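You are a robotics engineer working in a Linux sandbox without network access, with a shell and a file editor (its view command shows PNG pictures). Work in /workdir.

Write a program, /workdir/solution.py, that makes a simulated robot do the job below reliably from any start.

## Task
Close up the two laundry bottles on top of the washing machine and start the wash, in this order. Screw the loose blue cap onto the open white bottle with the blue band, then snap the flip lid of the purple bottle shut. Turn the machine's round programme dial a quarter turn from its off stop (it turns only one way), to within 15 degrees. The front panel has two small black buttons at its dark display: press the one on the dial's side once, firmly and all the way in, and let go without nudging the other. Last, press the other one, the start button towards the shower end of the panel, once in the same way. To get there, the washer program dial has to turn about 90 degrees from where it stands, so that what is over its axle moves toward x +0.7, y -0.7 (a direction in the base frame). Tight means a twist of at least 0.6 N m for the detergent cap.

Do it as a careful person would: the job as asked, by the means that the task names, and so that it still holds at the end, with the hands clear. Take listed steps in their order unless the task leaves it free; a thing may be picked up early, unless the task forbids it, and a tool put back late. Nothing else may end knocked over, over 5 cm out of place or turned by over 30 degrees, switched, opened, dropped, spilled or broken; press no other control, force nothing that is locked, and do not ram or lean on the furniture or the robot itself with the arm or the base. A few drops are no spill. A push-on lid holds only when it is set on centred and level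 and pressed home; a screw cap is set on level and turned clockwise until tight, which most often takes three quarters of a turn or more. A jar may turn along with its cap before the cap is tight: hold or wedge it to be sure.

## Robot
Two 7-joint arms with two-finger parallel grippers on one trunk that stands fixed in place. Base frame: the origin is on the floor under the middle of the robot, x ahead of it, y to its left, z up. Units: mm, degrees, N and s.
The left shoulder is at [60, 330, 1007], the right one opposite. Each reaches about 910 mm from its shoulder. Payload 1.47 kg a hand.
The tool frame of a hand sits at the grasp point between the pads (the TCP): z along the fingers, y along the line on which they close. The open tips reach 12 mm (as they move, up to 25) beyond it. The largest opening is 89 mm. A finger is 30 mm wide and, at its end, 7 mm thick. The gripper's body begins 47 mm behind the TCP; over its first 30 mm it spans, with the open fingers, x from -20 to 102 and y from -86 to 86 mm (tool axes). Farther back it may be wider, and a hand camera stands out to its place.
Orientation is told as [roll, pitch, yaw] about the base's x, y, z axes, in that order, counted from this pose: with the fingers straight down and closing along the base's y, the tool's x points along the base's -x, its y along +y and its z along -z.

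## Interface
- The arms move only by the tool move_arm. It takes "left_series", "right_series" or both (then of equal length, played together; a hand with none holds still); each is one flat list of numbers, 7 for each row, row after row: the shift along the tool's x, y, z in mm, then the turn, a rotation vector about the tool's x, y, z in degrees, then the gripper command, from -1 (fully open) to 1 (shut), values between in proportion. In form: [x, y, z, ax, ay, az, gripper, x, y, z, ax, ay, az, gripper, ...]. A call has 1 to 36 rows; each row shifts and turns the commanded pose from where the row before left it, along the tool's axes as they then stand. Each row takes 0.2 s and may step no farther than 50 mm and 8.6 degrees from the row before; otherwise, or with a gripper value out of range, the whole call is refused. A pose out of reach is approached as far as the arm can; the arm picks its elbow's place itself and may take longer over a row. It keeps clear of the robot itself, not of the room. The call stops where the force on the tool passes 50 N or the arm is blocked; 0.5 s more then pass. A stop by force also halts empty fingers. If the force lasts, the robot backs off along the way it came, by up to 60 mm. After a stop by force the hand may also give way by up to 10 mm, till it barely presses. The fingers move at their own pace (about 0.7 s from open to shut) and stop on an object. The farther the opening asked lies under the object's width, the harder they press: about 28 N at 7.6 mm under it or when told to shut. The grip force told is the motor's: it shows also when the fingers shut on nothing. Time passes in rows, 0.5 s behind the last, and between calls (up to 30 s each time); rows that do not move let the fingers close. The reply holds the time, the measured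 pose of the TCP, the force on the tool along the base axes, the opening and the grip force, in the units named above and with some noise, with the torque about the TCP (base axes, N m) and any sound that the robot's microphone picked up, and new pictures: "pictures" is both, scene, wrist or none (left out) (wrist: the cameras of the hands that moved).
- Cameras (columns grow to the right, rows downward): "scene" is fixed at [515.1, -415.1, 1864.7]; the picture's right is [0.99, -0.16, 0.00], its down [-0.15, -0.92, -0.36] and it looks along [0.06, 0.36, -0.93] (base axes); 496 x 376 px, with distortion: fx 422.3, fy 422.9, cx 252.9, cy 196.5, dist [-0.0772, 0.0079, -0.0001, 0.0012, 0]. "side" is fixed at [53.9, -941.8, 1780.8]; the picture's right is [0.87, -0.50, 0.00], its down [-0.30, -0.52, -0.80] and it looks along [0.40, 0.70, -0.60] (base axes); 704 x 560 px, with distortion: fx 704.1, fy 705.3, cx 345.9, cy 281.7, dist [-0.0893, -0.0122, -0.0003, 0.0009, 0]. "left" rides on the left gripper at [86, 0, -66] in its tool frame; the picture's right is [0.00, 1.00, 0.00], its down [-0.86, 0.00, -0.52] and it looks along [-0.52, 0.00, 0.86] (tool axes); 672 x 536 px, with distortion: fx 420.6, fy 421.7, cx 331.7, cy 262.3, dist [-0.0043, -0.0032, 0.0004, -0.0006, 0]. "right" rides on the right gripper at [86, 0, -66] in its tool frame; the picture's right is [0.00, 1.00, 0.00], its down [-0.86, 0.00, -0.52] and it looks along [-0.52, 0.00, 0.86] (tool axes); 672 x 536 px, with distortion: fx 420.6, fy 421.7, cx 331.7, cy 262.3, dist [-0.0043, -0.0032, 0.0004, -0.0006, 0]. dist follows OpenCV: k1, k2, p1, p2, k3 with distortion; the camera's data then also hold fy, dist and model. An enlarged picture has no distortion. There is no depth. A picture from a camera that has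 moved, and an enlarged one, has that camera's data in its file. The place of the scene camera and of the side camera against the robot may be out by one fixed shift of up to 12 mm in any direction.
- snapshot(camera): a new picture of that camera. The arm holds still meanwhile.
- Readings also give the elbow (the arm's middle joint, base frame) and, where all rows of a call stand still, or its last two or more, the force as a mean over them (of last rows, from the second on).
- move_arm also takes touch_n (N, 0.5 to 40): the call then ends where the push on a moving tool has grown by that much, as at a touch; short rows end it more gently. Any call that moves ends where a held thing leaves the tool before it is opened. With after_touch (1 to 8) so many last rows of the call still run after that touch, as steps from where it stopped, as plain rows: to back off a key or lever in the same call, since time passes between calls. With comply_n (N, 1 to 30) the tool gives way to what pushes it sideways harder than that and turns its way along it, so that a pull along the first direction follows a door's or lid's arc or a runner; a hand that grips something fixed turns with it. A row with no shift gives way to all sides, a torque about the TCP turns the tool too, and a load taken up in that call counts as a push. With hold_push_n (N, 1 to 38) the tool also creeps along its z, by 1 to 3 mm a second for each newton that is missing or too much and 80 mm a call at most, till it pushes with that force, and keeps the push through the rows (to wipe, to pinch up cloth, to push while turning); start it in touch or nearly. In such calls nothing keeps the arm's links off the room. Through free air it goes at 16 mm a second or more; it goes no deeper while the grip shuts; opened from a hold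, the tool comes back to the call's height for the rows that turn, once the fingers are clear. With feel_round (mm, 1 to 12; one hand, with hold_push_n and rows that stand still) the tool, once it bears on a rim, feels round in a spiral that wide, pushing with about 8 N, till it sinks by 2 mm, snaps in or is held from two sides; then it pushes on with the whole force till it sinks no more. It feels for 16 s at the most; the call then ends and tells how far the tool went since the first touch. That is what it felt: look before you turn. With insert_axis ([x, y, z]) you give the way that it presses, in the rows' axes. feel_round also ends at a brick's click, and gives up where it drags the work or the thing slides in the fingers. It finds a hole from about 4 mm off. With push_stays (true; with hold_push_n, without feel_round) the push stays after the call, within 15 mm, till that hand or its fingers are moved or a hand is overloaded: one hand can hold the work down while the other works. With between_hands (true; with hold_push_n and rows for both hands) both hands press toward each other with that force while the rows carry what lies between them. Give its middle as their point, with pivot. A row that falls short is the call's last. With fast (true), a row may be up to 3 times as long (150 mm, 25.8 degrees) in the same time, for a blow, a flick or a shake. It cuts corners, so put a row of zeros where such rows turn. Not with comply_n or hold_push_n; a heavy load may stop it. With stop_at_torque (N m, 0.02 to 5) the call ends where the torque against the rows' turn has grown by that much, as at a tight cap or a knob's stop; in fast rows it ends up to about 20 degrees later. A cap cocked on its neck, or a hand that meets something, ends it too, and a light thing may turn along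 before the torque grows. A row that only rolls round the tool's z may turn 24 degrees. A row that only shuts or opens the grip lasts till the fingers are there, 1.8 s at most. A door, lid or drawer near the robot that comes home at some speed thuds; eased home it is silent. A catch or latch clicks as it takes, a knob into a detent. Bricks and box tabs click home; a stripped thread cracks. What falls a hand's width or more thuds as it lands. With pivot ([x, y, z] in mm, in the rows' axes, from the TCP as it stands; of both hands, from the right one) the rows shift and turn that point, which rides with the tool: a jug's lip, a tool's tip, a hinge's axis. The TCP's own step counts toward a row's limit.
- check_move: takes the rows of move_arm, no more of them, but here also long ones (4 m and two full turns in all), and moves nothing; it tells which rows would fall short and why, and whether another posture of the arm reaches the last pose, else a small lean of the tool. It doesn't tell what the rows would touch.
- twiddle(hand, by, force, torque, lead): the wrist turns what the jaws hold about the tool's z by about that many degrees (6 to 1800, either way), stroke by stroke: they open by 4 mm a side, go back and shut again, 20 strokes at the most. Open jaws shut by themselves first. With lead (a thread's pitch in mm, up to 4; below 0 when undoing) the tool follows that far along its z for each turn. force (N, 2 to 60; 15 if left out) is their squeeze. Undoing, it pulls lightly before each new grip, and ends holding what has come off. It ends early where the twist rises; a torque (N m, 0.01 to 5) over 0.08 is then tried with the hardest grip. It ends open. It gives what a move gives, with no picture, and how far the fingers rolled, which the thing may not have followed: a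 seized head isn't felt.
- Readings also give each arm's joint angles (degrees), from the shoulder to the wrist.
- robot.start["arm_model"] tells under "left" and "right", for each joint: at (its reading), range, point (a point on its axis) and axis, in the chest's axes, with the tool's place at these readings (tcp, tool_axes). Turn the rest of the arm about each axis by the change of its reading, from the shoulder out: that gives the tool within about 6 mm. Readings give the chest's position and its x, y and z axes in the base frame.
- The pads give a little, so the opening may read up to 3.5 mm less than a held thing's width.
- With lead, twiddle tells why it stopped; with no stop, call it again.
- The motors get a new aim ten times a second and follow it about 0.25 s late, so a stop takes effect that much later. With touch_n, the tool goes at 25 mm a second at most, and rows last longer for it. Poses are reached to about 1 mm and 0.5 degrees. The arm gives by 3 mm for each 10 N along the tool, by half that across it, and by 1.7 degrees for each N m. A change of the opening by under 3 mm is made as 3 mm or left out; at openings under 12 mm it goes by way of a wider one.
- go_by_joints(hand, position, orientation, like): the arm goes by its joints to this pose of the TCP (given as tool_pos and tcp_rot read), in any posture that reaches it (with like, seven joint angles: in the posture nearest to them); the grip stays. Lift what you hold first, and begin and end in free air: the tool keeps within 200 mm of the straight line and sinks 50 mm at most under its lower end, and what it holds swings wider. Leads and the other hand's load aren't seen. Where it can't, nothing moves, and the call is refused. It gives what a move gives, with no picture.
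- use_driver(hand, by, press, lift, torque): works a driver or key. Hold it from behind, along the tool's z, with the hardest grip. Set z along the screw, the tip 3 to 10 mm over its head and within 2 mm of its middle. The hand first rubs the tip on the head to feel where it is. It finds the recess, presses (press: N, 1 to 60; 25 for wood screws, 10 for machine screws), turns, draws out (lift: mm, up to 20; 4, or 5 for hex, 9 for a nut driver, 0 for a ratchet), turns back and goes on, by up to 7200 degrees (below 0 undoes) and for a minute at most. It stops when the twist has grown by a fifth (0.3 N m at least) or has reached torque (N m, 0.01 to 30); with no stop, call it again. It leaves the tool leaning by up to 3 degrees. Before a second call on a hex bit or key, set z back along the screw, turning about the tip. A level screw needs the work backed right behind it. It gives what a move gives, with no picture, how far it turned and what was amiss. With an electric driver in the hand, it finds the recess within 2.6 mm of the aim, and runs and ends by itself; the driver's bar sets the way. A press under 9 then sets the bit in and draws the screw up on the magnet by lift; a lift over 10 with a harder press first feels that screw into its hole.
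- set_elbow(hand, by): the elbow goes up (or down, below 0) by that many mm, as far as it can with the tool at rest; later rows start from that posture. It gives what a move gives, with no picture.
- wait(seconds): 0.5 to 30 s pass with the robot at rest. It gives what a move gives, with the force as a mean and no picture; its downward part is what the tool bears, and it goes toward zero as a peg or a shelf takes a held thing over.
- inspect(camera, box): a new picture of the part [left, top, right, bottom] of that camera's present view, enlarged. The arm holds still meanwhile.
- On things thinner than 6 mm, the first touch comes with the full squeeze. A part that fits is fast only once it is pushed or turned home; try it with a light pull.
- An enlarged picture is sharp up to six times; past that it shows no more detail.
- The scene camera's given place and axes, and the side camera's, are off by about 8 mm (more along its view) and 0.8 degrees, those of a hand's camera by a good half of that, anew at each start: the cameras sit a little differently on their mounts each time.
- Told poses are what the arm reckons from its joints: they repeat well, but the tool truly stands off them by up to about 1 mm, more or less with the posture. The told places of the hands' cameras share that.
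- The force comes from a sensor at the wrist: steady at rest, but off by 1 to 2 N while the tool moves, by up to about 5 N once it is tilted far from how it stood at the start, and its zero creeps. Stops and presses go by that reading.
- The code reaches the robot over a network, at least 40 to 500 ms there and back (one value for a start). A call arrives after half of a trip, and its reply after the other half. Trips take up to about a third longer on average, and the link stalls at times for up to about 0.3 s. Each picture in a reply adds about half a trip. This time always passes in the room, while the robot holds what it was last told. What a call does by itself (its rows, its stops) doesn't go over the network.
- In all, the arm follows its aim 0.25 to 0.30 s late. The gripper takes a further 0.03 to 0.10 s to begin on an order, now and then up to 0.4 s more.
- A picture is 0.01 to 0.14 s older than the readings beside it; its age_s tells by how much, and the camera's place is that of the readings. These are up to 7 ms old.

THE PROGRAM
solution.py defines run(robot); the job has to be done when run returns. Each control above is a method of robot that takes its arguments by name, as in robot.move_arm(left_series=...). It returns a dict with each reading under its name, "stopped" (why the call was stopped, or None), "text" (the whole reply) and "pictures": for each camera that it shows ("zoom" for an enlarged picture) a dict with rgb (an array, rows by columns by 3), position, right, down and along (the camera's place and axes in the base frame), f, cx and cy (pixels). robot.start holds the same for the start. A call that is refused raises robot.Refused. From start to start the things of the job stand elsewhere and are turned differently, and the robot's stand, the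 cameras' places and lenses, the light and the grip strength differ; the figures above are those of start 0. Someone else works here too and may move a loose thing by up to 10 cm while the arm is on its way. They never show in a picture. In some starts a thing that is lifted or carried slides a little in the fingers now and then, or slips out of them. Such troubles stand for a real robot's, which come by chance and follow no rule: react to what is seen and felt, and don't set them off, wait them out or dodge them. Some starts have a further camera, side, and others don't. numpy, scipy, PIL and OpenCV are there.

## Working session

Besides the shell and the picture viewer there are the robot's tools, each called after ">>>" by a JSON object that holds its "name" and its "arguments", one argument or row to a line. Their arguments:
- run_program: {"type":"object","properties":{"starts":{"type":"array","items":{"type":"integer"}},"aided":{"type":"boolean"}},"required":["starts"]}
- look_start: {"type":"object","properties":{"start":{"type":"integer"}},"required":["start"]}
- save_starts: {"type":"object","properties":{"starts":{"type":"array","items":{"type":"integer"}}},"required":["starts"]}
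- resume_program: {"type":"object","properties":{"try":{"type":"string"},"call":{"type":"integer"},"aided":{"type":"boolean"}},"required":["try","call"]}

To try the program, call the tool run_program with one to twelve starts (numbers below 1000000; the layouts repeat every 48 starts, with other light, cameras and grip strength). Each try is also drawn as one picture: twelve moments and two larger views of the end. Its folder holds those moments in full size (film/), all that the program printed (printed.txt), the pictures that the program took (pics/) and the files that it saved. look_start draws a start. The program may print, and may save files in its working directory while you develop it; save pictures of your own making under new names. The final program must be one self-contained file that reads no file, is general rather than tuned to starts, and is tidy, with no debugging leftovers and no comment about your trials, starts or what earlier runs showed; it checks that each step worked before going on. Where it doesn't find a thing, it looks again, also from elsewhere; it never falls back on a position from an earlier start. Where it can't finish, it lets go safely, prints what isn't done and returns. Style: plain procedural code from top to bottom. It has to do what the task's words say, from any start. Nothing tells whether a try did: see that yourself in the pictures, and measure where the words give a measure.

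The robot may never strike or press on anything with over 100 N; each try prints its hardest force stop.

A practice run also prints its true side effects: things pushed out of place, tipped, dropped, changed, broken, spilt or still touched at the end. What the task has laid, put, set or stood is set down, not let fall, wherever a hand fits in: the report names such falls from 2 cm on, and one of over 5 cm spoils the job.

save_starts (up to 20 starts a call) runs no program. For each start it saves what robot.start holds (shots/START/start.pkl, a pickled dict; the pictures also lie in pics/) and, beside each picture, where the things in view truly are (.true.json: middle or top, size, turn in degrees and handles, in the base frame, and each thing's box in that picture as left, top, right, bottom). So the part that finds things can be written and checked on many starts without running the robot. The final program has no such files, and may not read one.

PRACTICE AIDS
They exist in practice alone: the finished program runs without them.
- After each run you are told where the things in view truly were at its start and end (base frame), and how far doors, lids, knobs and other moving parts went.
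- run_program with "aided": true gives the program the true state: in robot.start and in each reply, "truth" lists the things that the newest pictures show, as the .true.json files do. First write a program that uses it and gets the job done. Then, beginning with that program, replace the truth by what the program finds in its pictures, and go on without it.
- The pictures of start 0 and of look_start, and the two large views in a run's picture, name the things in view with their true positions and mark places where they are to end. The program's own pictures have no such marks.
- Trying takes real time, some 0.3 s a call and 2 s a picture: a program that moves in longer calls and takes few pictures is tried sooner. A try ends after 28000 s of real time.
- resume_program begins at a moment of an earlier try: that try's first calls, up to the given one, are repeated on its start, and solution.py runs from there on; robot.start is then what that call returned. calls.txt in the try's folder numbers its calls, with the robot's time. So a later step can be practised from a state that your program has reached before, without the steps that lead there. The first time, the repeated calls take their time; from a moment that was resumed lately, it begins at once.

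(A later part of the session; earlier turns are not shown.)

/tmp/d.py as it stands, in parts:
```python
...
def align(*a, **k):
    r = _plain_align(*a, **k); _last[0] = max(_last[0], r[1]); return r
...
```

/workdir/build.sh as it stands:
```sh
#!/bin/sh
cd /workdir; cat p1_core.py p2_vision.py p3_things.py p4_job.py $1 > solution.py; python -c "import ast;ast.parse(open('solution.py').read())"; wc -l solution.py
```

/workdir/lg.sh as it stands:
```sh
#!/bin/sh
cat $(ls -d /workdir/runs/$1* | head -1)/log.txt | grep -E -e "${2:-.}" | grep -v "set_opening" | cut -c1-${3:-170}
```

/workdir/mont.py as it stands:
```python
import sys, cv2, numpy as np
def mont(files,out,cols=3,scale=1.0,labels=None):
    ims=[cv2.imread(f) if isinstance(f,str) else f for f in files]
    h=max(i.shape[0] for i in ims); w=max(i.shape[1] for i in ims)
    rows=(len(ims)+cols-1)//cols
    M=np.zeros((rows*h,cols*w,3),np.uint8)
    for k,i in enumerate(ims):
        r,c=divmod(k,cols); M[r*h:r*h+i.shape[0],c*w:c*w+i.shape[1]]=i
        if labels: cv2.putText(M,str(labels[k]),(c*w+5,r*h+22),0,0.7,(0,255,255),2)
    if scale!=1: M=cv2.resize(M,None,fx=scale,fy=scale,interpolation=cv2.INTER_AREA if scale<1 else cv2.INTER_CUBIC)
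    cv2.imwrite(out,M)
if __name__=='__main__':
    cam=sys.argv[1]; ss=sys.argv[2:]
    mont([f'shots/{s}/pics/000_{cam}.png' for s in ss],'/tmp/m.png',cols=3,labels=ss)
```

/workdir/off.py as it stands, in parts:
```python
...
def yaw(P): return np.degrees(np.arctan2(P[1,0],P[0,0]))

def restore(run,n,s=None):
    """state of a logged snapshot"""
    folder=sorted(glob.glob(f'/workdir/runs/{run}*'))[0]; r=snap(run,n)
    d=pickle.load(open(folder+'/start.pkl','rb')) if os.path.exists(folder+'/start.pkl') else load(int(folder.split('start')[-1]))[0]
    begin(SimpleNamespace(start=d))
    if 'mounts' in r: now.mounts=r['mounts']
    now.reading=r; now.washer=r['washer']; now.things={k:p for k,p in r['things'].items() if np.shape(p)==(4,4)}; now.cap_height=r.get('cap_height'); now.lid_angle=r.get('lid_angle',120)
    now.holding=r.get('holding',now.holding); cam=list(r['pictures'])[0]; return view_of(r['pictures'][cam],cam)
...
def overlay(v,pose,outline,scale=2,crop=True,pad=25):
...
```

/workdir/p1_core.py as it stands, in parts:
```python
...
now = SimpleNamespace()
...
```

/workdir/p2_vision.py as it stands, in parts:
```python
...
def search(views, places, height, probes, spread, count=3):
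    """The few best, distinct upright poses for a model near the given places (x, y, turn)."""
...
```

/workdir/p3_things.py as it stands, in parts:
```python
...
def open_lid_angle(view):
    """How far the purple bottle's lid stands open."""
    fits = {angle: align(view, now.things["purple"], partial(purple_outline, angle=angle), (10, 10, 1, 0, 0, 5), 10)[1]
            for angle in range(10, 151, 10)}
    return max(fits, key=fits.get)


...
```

>>> {"name": "run_program", "arguments": {
  "starts": [0,17,35],
  "aided": true
}}

```text
start 0: the program ran to its end; ended at 517 s after 269 calls; force stops 0; side effects: none; picture: runs/028_start0/film.png
truly, at the start (base frame, mm): detergent bottle middle [537.0, 81.0, 945.0], turned -37.0 degrees; wool wash flip lid middle [843.0, -62.0, 1098.0], turned to 120.0 degrees (shut 0.0, open 150.0); washer program dial middle [625.0, -149.0, 783.0], turned to 0.0 degrees (shut 0.0, open 310.0); washer temperature button middle [731.0, -233.0, 758.0], slid to -0.0 (shut 0.0, open 3.0); washer start button middle [811.0, -313.0, 758.0], slid to -0.0 (shut 0.0, open 3.0); detergent cap middle [672.0, -35.0, 861.0], turned -135.0 degrees; toilet roll middle [856.0, 247.0, 1172.0], turned -72.0 degrees
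truly, at the end (base frame, mm): detergent bottle middle [543.0, 46.0, 945.0], turned -37.0 degrees; wool wash flip lid middle [820.0, -85.0, 1087.0], turned to -0.0 degrees (shut 0.0, open 150.0); washer program dial middle [625.0, -149.0, 783.0], turned to 0.0 degrees (shut 0.0, open 310.0); washer temperature button middle [731.0, -233.0, 758.0], slid to -0.0 (shut 0.0, open 3.0); washer start button middle [811.0, -313.0, 758.0], slid to -0.0 (shut 0.0, open 3.0); wool wash middle [820.0, -85.0, 967.0], turned -45.0 degrees; detergent cap middle [543.0, 46.0, 1032.0], turned -83.0 degrees; jar lid middle [972.0, -89.0, 991.0], turned -135.0 degrees; toilet roll middle [960.0, 153.0, 1172.0], turned -25.0 degrees; toilet roll middle [856.0, 247.0, 1172.0], turned -72.0 degrees; toilet roll middle [950.0, 163.0, 1027.0], turned 53.0 degrees; toilet roll middle [863.0, 241.0, 1027.0], turned -41.0 degrees; toilet roll middle [1027.0, 77.0, 1027.0], turned 147.0 degrees; scent bead jar middle [972.0, -89.0, 917.0], turned -135.0 degrees; toilet roll middle [945.0, 161.0, 929.0], turned 6.0 degrees; toilet roll middle [866.0, 247.0, 929.0], turned -88.0 degrees
truly, parts that move: wool wash flip lid turns from 0 (shut) to 150 (open) degrees: 120 at the start, -0 to 120 on the way, -0 at the end; washer program dial turns from 0 (shut) to 310 (open) degrees: 0 at the start, 0 to 0 on the way, 0 at the end; washer temperature button slides from 0 (shut) to 3 (open) mm: -0 at the start, -0 to -0 on the way, -0 at the end; washer start button slides from 0 (shut) to 3 (open) mm: -0 at the start, -0 to -0 on the way, -0 at the end; detergent drawer slides from 0 (shut) to 170 (open) mm: 0 at the start, 0 to 0 on the way, 0 at the end; left tall cabinet door turns from 0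 (shut) to 105 (open) degrees: 0 at the start, 0 to 0 on the way, 0 at the end
Trouble: the arms find no clear way there
Trouble: the arms find no clear way there
Trouble: the arms find no clear way there
Trouble: the lid does not snap shut
Trouble: the lid does not snap shut
Trouble: the lid does not snap shut
Trouble: the purple could not be approached
Trouble: the lid does not snap shut
All done (bottles)

start 17: the program ran to its end; ended at 362 s after 201 calls; force stops 0; side effects: none; picture: runs/028_start17/film.png
truly, at the start (base frame, mm): detergent bottle middle [575.0, 108.0, 945.0], turned 101.0 degrees; wool wash flip lid middle [808.0, -27.0, 1098.0], turned to 120.0 degrees (shut 0.0, open 150.0); washer program dial middle [589.0, -113.0, 783.0], turned to 0.0 degrees (shut 0.0, open 310.0); washer temperature button middle [696.0, -198.0, 758.0], slid to -0.0 (shut 0.0, open 3.0); washer start button middle [776.0, -278.0, 758.0], slid to -0.0 (shut 0.0, open 3.0)
truly, at the end (base frame, mm): detergent bottle middle [573.0, 109.0, 945.0], turned 99.0 degrees; wool wash flip lid middle [785.0, -50.0, 1087.0], turned to -0.0 degrees (shut 0.0, open 150.0); washer program dial middle [589.0, -113.0, 783.0], turned to 0.0 degrees (shut 0.0, open 310.0); washer temperature button middle [696.0, -198.0, 758.0], slid to -0.0 (shut 0.0, open 3.0); washer start button middle [776.0, -278.0, 758.0], slid to -0.0 (shut 0.0, open 3.0); detergent cap middle [573.0, 109.0, 1032.0], turned -129.0 degrees; wool wash middle [785.0, -49.0, 967.0], turned -45.0 degrees; detergent drawer middle [514.0, 111.0, 764.0], slid to 0.0 (shut 0.0, open 170.0); toilet roll middle [827.0, 276.0, 1027.0], turned -41.0 degrees; toilet roll middle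 [821.0, 282.0, 1172.0], turned -72.0 degrees; toilet roll middle [914.0, 199.0, 1027.0], turned 53.0 degrees; toilet roll middle [831.0, 282.0, 929.0], turned -88.0 degrees; jar lid middle [936.0, -54.0, 991.0], turned -135.0 degrees; toilet roll middle [738.0, 369.0, 929.0], turned -135.0 degrees; toilet roll middle [925.0, 188.0, 1172.0], turned -25.0 degrees; toilet roll middle [909.0, 197.0, 929.0], turned 6.0 degrees
truly, parts that move: wool wash flip lid turns from 0 (shut) to 150 (open) degrees: 120 at the start, -0 to 120 on the way, -0 at the end; washer program dial turns from 0 (shut) to 310 (open) degrees: 0 at the start, 0 to 0 on the way, 0 at the end; washer temperature button slides from 0 (shut) to 3 (open) mm: -0 at the start, -0 to -0 on the way, -0 at the end; washer start button slides from 0 (shut) to 3 (open) mm: -0 at the start, -0 to -0 on the way, -0 at the end; detergent drawer slides from 0 (shut) to 170 (open) mm: 0 at the start, 0 to 0 on the way, 0 at the end; washer door turns from 0 (shut) to 125 (open) degrees: 0 at the start, 0 to 0 on the way, 0 at the end
Trouble: the arms find no clear way there
Trouble: the arms find no clear way there
Trouble: the arms find no clear way there
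Trouble: the lid does not snap shut
All done (bottles)

start 35: the program ran to its end; ended at 346 s after 179 calls; force stops 0; side effects: none; picture: runs/028_start35/film.png
truly, at the start (base frame, mm): detergent bottle middle [468.0, 139.0, 945.0], turned 43.0 degrees; wool wash flip lid middle [737.0, -97.0, 1098.0], turned to 120.0 degrees (shut 0.0, open 150.0); washer program dial middle [519.0, -184.0, 783.0], turned to 0.0 degrees (shut 0.0, open 310.0); washer temperature button middle [625.0, -269.0, 758.0], slid to -0.0 (shut 0.0, open 3.0); washer start button middle [705.0, -349.0, 758.0], slid to -0.0 (shut 0.0, open 3.0)
truly, at the end (base frame, mm): detergent bottle middle [467.0, 139.0, 945.0], turned 43.0 degrees; wool wash flip lid middle [714.0, -121.0, 1087.0], turned to -0.0 degrees (shut 0.0, open 150.0); washer program dial middle [519.0, -184.0, 783.0], turned to 0.0 degrees (shut 0.0, open 310.0); washer temperature button middle [625.0, -269.0, 758.0], slid to -0.0 (shut 0.0, open 3.0); washer start button middle [705.0, -349.0, 758.0], slid to -0.0 (shut 0.0, open 3.0); detergent cap middle [467.0, 139.0, 1032.0], turned -103.0 degrees; detergent drawer middle [444.0, 40.0, 764.0], slid to 0.0 (shut 0.0, open 170.0); toilet roll middle [668.0, 298.0, 929.0], turned -135.0 degrees; toilet roll middle [757.0, 205.0, 1027.0], turned -41.0 degrees; toilet roll middle [750.0, 211.0, 1172.0], turned -72.0 degrees; toilet roll middle [760.0, 211.0, 929.0], turned -88.0 degrees; wool wash middle [714.0, -120.0, 967.0], turned -45.0 degrees; toilet roll middle [844.0, 128.0, 1027.0], turned 53.0 degrees
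truly, parts that move: wool wash flip lid turns from 0 (shut) to 150 (open) degrees: 120 at the start, -0 to 120 on the way, -0 at the end; washer program dial turns from 0 (shut) to 310 (open) degrees: 0 at the start, 0 to 0 on the way, 0 at the end; washer temperature button slides from 0 (shut) to 3 (open) mm: -0 at the start, -0 to -0 on the way, -0 at the end; washer start button slides from 0 (shut) to 3 (open) mm: -0 at the start, -0 to -0 on the way, -0 at the end; detergent drawer slides from 0 (shut) to 170 (open) mm: 0 at the start, 0 to 0 on the way, 0 at the end; left tall cabinet door turns from 0 (shut) to 105 (open) degrees: 0 at the start, 0 to 0 on the way, 0 at the end
Trouble: the lid does not snap shut
All done (bottles)
```

```bash
cd /workdir; ./lg.sh 028_start0 "DEV lid|Trouble|see#.*purple|go |lid angle|TRUE wool|shut_lid" 175 | tail -62; echo; ./lg.sh 028_start17 "DEV lid|lid angle|TRUE wool" 175; ./lg.sh 028_start35 "DEV lid|lid angle|TRUE wool" 175; ./lg.sh 027_start21 "DEV lid|lid angle|TRUE wool" 175
```

```text
#201 t387 attempt/shut_lid  l p[  66.9  183.8 1126.9] F[ 0.1 -0.  -0.2] Tz0.02 w0.0  
#202 t389 attempt/shut_lid  l p[ -15.8  196.7 1157.1] F[-0.  -0.1 -0.1] Tz0.03 w0.0  
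lid angle 10
Trouble: the lid does not snap shut
   go left True head100 dip20 gap17 res38 score33 calls1 cpu0.1
   see#208 purple 0.73 [ 86.1 166.9 850. ] yaw-175.0 err[-8.3 -4. ]
#209 t400 shut_lid/approach  l p[  23.1  116.5 1138.5] F[ 0.   0.  -0.2] Tz0.01 w89.0  
   see#210 purple 0.76 [ 86.9 166.4 850. ] yaw-177.4 err[-7.5 -4.5]
#212 t410 attempt/shut_lid {'touch_n': 6} l p[  68.2  185.6 1125.4] F[-0.  -0.1 -0.3] Tz0.03 w0.0  
#213 t413 attempt/shut_lid {'touch_n': 4} l p[  67.4  184.5 1106.2] F[0. 0. 0.] Tz0.01 w0.0  
   TRUE wool wash flip lid[  95.  202. 1099.][116.1]
#214 t415 attempt/shut_lid  l p[  67.6  184.6 1126.2] F[-0.  -0.1 -0.2] Tz0.03 w0.0  
#215 t417 attempt/shut_lid  l p[ -14.7  203.2 1156.9] F[ 0.1 -0.2 -0.2] Tz0.03 w0.0  
lid angle 10
Trouble: the lid does not snap shut
   go right True head25 dip29 gap96 res54 score43 calls1 cpu0.0
   see#221 purple 0.75 [ 83.7 150.2 850. ] yaw177.4 err[-10.7 -20.7]
   go left True head108 dip20 gap17 res34 score33 calls2 cpu0.2
   see#224 purple 0.69 [ 85.3 167.1 850. ] yaw-8.1 err[-9.1 -3.8]
#225 t436 shut_lid/approach  l p[ -12.8  116.  1149.4] F[ 0.2  0.1 -0.2] Tz-0.01 w89.0  
   see#226 purple 0.69 none
   go right True head25 dip29 gap96 res57 score47 calls1 cpu0.0
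   see#228 purple 0.77 [ 86.2 154.  850. ] yaw-8.0 err[ -8.2 -16.9]
   go left True head73 dip20 gap20 res37 score33 calls1 cpu0.1
   see#230 purple 0.58 none
#231 t445 shut_lid/approach  l p[   0.1  186.2 1149. ] F[-0.3  0.   0.1] Tz0.01 w89.0  
   see#232 purple 0.73 [ 86.3 171.1 850. ] yaw12.9 err[-8.1  0.3]
   go left True head52 dip20 gap20 res42 score33 calls1 cpu0.1
   see#234 purple 0.71 [ 84.8 169.9 850. ] yaw14.8 err[-9.6 -1. ]
#235 t451 shut_lid/approach  l p[  14.3  185.  1138.6] F[-0.3  0.1  0.2] Tz-0.02 w89.0  
   see#236 purple 0.66 none
#237 t453 shut_lid/approach  l p[  -6.   171.4 1149.2] F[-0.2  0.2  0. ] Tz-0.02 w89.0  
   see#238 purple 0.73 [ 84.4 169.9 850. ] yaw16.3 err[-9.9 -1. ]
Trouble: the purple could not be approached
   go left True head49 dip20 gap20 res44 score36 calls1 cpu0.1
   see#242 purple 0.72 [ 85.2 169.3 850. ] yaw11.5 err[-9.2 -1.6]
#243 t461 shut_lid/approach  l p[  15.8  188.5 1138.8] F[-0.3  0.1 -0.1] Tz0.00 w89.0  
   see#244 purple 0.70 [ 86.1 171.3 850. ] yaw14.2 err[-8.3  0.4]
#246 t472 attempt/shut_lid {'touch_n': 6} l p[  73.6  143.9 1124.7] F[-0.2 -0.1  0.2] Tz0.01 w0.0  
   TRUE wool wash flip lid[  95.  195. 1102.][90.3]
#247 t475 attempt/shut_lid {'touch_n': 4} l p[  74.2  144.6 1106.3] F[-0.2  0.2  0.3] Tz-0.02 w0.0  
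#248 t476 attempt/shut_lid  l p[  74.3  144.4 1126.9] F[-0.1 -0.1  0.3] Tz0.02 w0.0  
#249 t478 attempt/shut_lid  l p[   8.9   91.1 1156.6] F[-0.2  0.2  0.3] Tz-0.02 w0.0  
lid angle 90
Trouble: the lid does not snap shut
   go left True head66 dip30 gap10 res37 score23 calls1 cpu0.1
   see#255 purple 0.99 [ 95.5 170.9 850. ] yaw-0.4 err[1.2 0. ]
#256 t489 shut_lid/approach  l p[  -8.9  197.4 1166.5] F[-0.4  0.1  0.2] Tz-0.01 w89.0  
   see#257 purple 1.00 [ 95.1 171.2 850. ] yaw-1.7 err[0.7 0.3]
   go left True head82 dip20 gap10 res32 score22 calls1 cpu0.1
   see#259 purple 0.90 [ 96.4 170.  850. ] yaw0.2 err[ 2.  -0.8]
#260 t495 shut_lid/approach  l p[  28.   221.5 1138.9] F[-0.3  0.1 -0.2] Tz-0.01 w89.0  
   see#261 purple 0.97 [ 95.6 170.8 850. ] yaw-0.0 err[ 1.3 -0.1]
#263 t505 attempt/shut_lid {'touch_n': 6} l p[  77.9  153.5 1124.7] F[-0.4 -0.1  0.1] Tz0.02 w0.0  
   TRUE wool wash flip lid[  94.  173. 1093.][17.7]
#264 t507 attempt/shut_lid {'touch_n': 4} l p[  77.5  152.1 1116.5] F[0.6 0.6 1.7] Tz0.01 w0.0  STOP stopped in row 9 (left hand): the force on the tool changed by as much as 
   TRUE wool wash flip lid[  94.  171. 1089.][5.5]
#265 t511 attempt/shut_lid {'hold_push_n': 20} l p[  76.7  151.3 1112.1] F[-1.9 -1.9 20. ] Tz-0.02 w0.0 click 
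   TRUE wool wash flip lid[  94.  171. 1087.][-0.0]
#266 t513 attempt/shut_lid  l p[  79.5  153.3 1130.5] F[-0.1 -0.1  0. ] Tz0.03 w0.0  
#267 t515 attempt/shut_lid  l p[  -3.7  138.5 1161.4] F[-0.4  0.1  0.2] Tz0.00 w0.0  
   see#269 purple 0.98 [ 95.  170.8 850. ] yaw-1.0 err[ 0.7 -0.1]

DEV lid 4
   TRUE wool wash flip lid[  95.  185. 1103.][70.8]
lid angle 70
   TRUE wool wash flip lid[  95.  171. 1093.][18.7]
   TRUE wool wash flip lid[  95.  169. 1089.][5.7]
   TRUE wool wash flip lid[  95.  169. 1087.][-0.0]
DEV lid 5
   TRUE wool wash flip lid[  95.  173. 1101.][52.5]
lid angle 50
   TRUE wool wash flip lid[  95.  164. 1093.][18.4]
   TRUE wool wash flip lid[  95.  163. 1089.][5.7]
   TRUE wool wash flip lid[  96.  162. 1087.][-0.0]
DEV lid 6
   TRUE wool wash flip lid[  93.  169. 1096.][31.3]
lid angle 30
   TRUE wool wash flip lid[  93.  167. 1093.][18.5]
   TRUE wool wash flip lid[  93.  165. 1089.][5.7]
   TRUE wool wash flip lid[  94.  164. 1087.][-0.0]
```

```bash
cd /workdir && ./lg.sh 028_start0 "DEV lid|Trouble|see#.*purple|go |lid angle|TRUE wool|shut_lid" 175 | tail -84 | head -24
```

```text
#179 t346 attempt/shut_lid {'touch_n': 6} l p[  82.5  202.4 1137.2] F[0.  0.1 0. ] Tz-0.01 w0.0  
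   TRUE wool wash flip lid[  95.  192. 1103.][85.1]
#180 t347 attempt/shut_lid  l p[  82.5  203.  1156.7] F[-0.1  0.1 -0.1] Tz0.01 w0.0  
#181 t349 attempt/shut_lid  l p[  -0.9  187.6 1187.3] F[-0.1  0.1  0.1] Tz0.02 w0.0  
lid angle 10
Trouble: the lid does not snap shut
   go left True head65 dip20 gap20 res33 score34 calls1 cpu0.1
   see#187 purple 0.73 [ 86.6 171.5 850. ] yaw-8.1 err[-7.7  0.6]
#188 t360 shut_lid/approach  l p[   5.8  191.6 1148.1] F[-0.1  0.2  0.2] Tz-0.01 w89.0  
   see#189 purple 0.71 [ 86.4 171.9 850. ] yaw-11.2 err[-8.  1.]
   go left True head76 dip20 gap20 res37 score34 calls1 cpu0.1
   see#191 purple 0.69 [ 86.7 172.6 850. ] yaw10.4 err[-7.6  1.7]
#192 t365 shut_lid/approach  l p[   2.   209.8 1148.9] F[-0.1 -0.1  0. ] Tz0.03 w89.0  
   see#193 purple 0.66 [ 86.9 172.1 850. ] yaw-172.6 err[-7.4  1.3]
   go left True head98 dip20 gap17 res41 score31 calls1 cpu0.1
   see#195 purple 0.78 [ 86. 167. 850.] yaw-174.7 err[-8.4 -3.9]
#196 t372 shut_lid/approach  l p[  23.4  116.4 1138.5] F[-0.  -0.1 -0.3] Tz0.03 w89.0  
   see#197 purple 0.76 [ 87.  166.4 850. ] yaw-174.6 err[-7.3 -4.5]
#199 t382 attempt/shut_lid {'touch_n': 6} l p[  67.6  183.9 1124.5] F[-0.1 -0.3  0. ] Tz0.04 w0.0  
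   TRUE wool wash flip lid[  95.  196. 1102.][97.8]
#200 t385 attempt/shut_lid {'touch_n': 4} l p[  68.3  183.5 1106.6] F[-0.3 -0.4 -0.1] Tz0.05 w0.0  
   TRUE wool wash flip lid[  95.  202. 1099.][113.1]
#201 t387 attempt/shut_lid  l p[  66.9  183.8 1126.9] F[ 0.1 -0.  -0.2] Tz0.02 w0.0  
#202 t389 attempt/shut_lid  l p[ -15.8  196.7 1157.1] F[-0.  -0.1 -0.1] Tz0.03 w0.0  
```

```bash
cd /workdir && export OMP_NUM_THREADS=1 OPENBLAS_NUM_THREADS=1 && ls runs/028_start0/s1[89]*.pkl runs/028_start0/s2*.pkl | xargs -n1 basename | tr '\n' ' ' && cat > t40.py <<'EOF'
from off import *
import re
cases = []
for run in ('028_start0', '028_start17', '028_start35', '027_start21', '027_start35'):
    lines = open(glob.glob(f'/workdir/runs/{run}')[0] + '/log.txt').read().split('\n'); true = 120; n = 0
    for l in lines:
        m = re.search(r'flip lid\[.*\]\[(-?[\d.]+)\]', l)
        if m: true = float(m.group(1))
        m = re.match(r'#(\d+)', l)
        if m: n = int(m.group(1))
        if l.startswith('lid angle'): cases.append((run, n + 1, true))
ims = []
for run, n, true in cases:
    v = restore(run, n); print('\n', run, n, true, now.things['purple'][:2, 3], round(yaw(now.things['purple'])))
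    for doubt, reach in (((10, 10, 1, 0, 0, 5), 10), ((1, 1, 1, 0, 0, 1), 3)):
        fits = {a: align(v, now.things['purple'], partial(purple_outline, angle=a), doubt, reach)[1] for a in range(10, 151, 10)}
        print(max(fits, key=fits.get), ' '.join('%.2f' % f for f in fits.values()))
    if run == '028_start0': ims.append(cv2.resize(overlay(v, now.things['purple'], partial(purple_outline, angle=true), 1, False), (560, 447)))
cv2.imwrite('/tmp/m.png', np.concatenate(ims[:2], 1))
EOF
python t40.py
```

```text
s183.pkl s187.pkl s189.pkl s191.pkl s193.pkl s195.pkl s197.pkl s204.pkl s208.pkl s210.pkl s217.pkl s221.pkl s224.pkl s226.pkl s228.pkl s230.pkl s232.pkl s234.pkl s236.pkl s238.pkl s242.pkl s244.pkl s251.pkl s255.pkl s257.pkl s259.pkl s261.pkl s269.pkl 
 028_start0 183 85.1 [ 95.1 170.6] 0
10 0.80 0.72 0.52 0.53 0.53 0.65 0.70 0.80 0.64 0.51 0.49 0.48 0.46 0.47 0.45
80 0.46 0.47 0.51 0.53 0.50 0.64 0.68 0.79 0.62 0.49 0.52 0.48 0.43 0.45 0.46

 028_start0 204 113.1 [ 87.  166.4] -175
10 0.70 0.57 0.50 0.41 0.48 0.48 0.48 0.47 0.47 0.47 0.47 0.47 0.47 0.47 0.47
10 0.74 0.61 0.35 0.32 0.27 0.27 0.34 0.34 0.34 0.34 0.34 0.34 0.34 0.34 0.34

 028_start0 217 116.1 [ 86.9 166.4] -177
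10 0.79 0.54 0.45 0.37 0.46 0.47 0.46 0.46 0.46 0.46 0.46 0.46 0.46 0.46 0.46
10 0.69 0.64 0.30 0.29 0.12 0.28 0.28 0.28 0.28 0.28 0.28 0.28 0.26 0.28 0.28

 028_start0 251 90.3 [ 86.1 171.3] 14
90 0.62 0.57 0.44 0.38 0.49 0.56 0.63 0.76 0.96 0.76 0.65 0.60 0.61 0.63 0.54
20 0.33 0.45 0.22 0.17 0.18 0.36 0.29 0.23 0.27 0.21 0.19 0.19 0.19 0.16 0.20

 028_start17 173 70.8 [ 93.2 167.5] 0
70 0.86 0.76 0.70 0.65 0.72 0.80 1.00 0.70 0.47 0.35 0.33 0.35 0.33 0.34 0.35
70 0.47 0.57 0.58 0.53 0.67 0.83 1.00 0.77 0.36 0.35 0.36 0.34 0.34 0.34 0.34

 028_start35 138 52.5 [ 96.4 163.5] 0
50 0.52 0.59 0.67 0.84 0.96 0.79 0.69 0.57 0.49 0.42 0.42 0.39 0.39 0.40 0.39
50 0.55 0.54 0.75 0.84 1.00 0.77 0.56 0.48 0.44 0.42 0.42 0.39 0.39 0.39 0.39

 027_start21 102 31.3 [ 93.  165.3] 0
30 0.79 0.95 1.00 0.93 0.78 0.65 0.56 0.31 0.38 0.35 0.33 0.34 0.33 0.33 0.32
30 0.76 0.95 1.00 0.77 0.52 0.47 0.37 0.33 0.30 0.29 0.28 0.29 0.29 0.29 0.29

 027_start35 132 32.5 [ 96.3 163.4] 0
30 0.86 0.92 0.94 0.81 0.65 0.63 0.46 0.38 0.33 0.32 0.32 0.31 0.32 0.31 0.32
30 0.89 0.92 0.94 0.72 0.69 0.46 0.44 0.39 0.34 0.34 0.34 0.33 0.33 0.33 0.34
```

View /tmp/m.png

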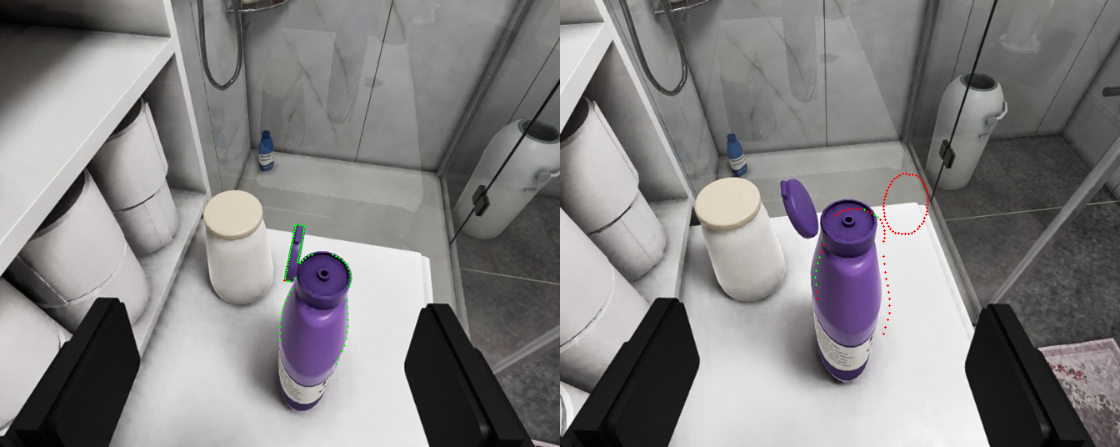

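```bash
cd /workdir && export OMP_NUM_THREADS=1 OPENBLAS_NUM_THREADS=1 && python - <<'EOF'
s = open('p3_things.py').read()
a = '''(10, 10, 1, 0, 0, 5), 10)[1]
            for angle in range(10, 151, 10)}'''
assert s.count(a) == 1
open('p3_things.py', 'w').write(s.replace(a, '''(1, 1, 1, 0, 0, 1), 3)[1]
            for angle in range(5, 151, 5)}'''))
s = open('t40.py').read()
s = s[:s.index('ims = []')] + '''
for run, n, true in cases:
    v = restore(run, n); t = time.time(); print(run, n, true, round(yaw(now.things['purple'])), open_lid_angle(v), '%.1f' % (time.time() - t))
'''
open('t40.py', 'w').write(s)
EOF
python t40.py; ./build.sh dbg.py
```

```text
028_start0 183 85.1 0 85 0.8
028_start0 204 113.1 -175 5 1.1
028_start0 217 116.1 -177 5 1.2
028_start0 251 90.3 14 20 1.1
028_start17 173 70.8 0 70 0.9
028_start35 138 52.5 0 50 0.9
027_start21 102 31.3 0 25 0.9
027_start35 132 32.5 0 25 0.9
1581 solution.py
```

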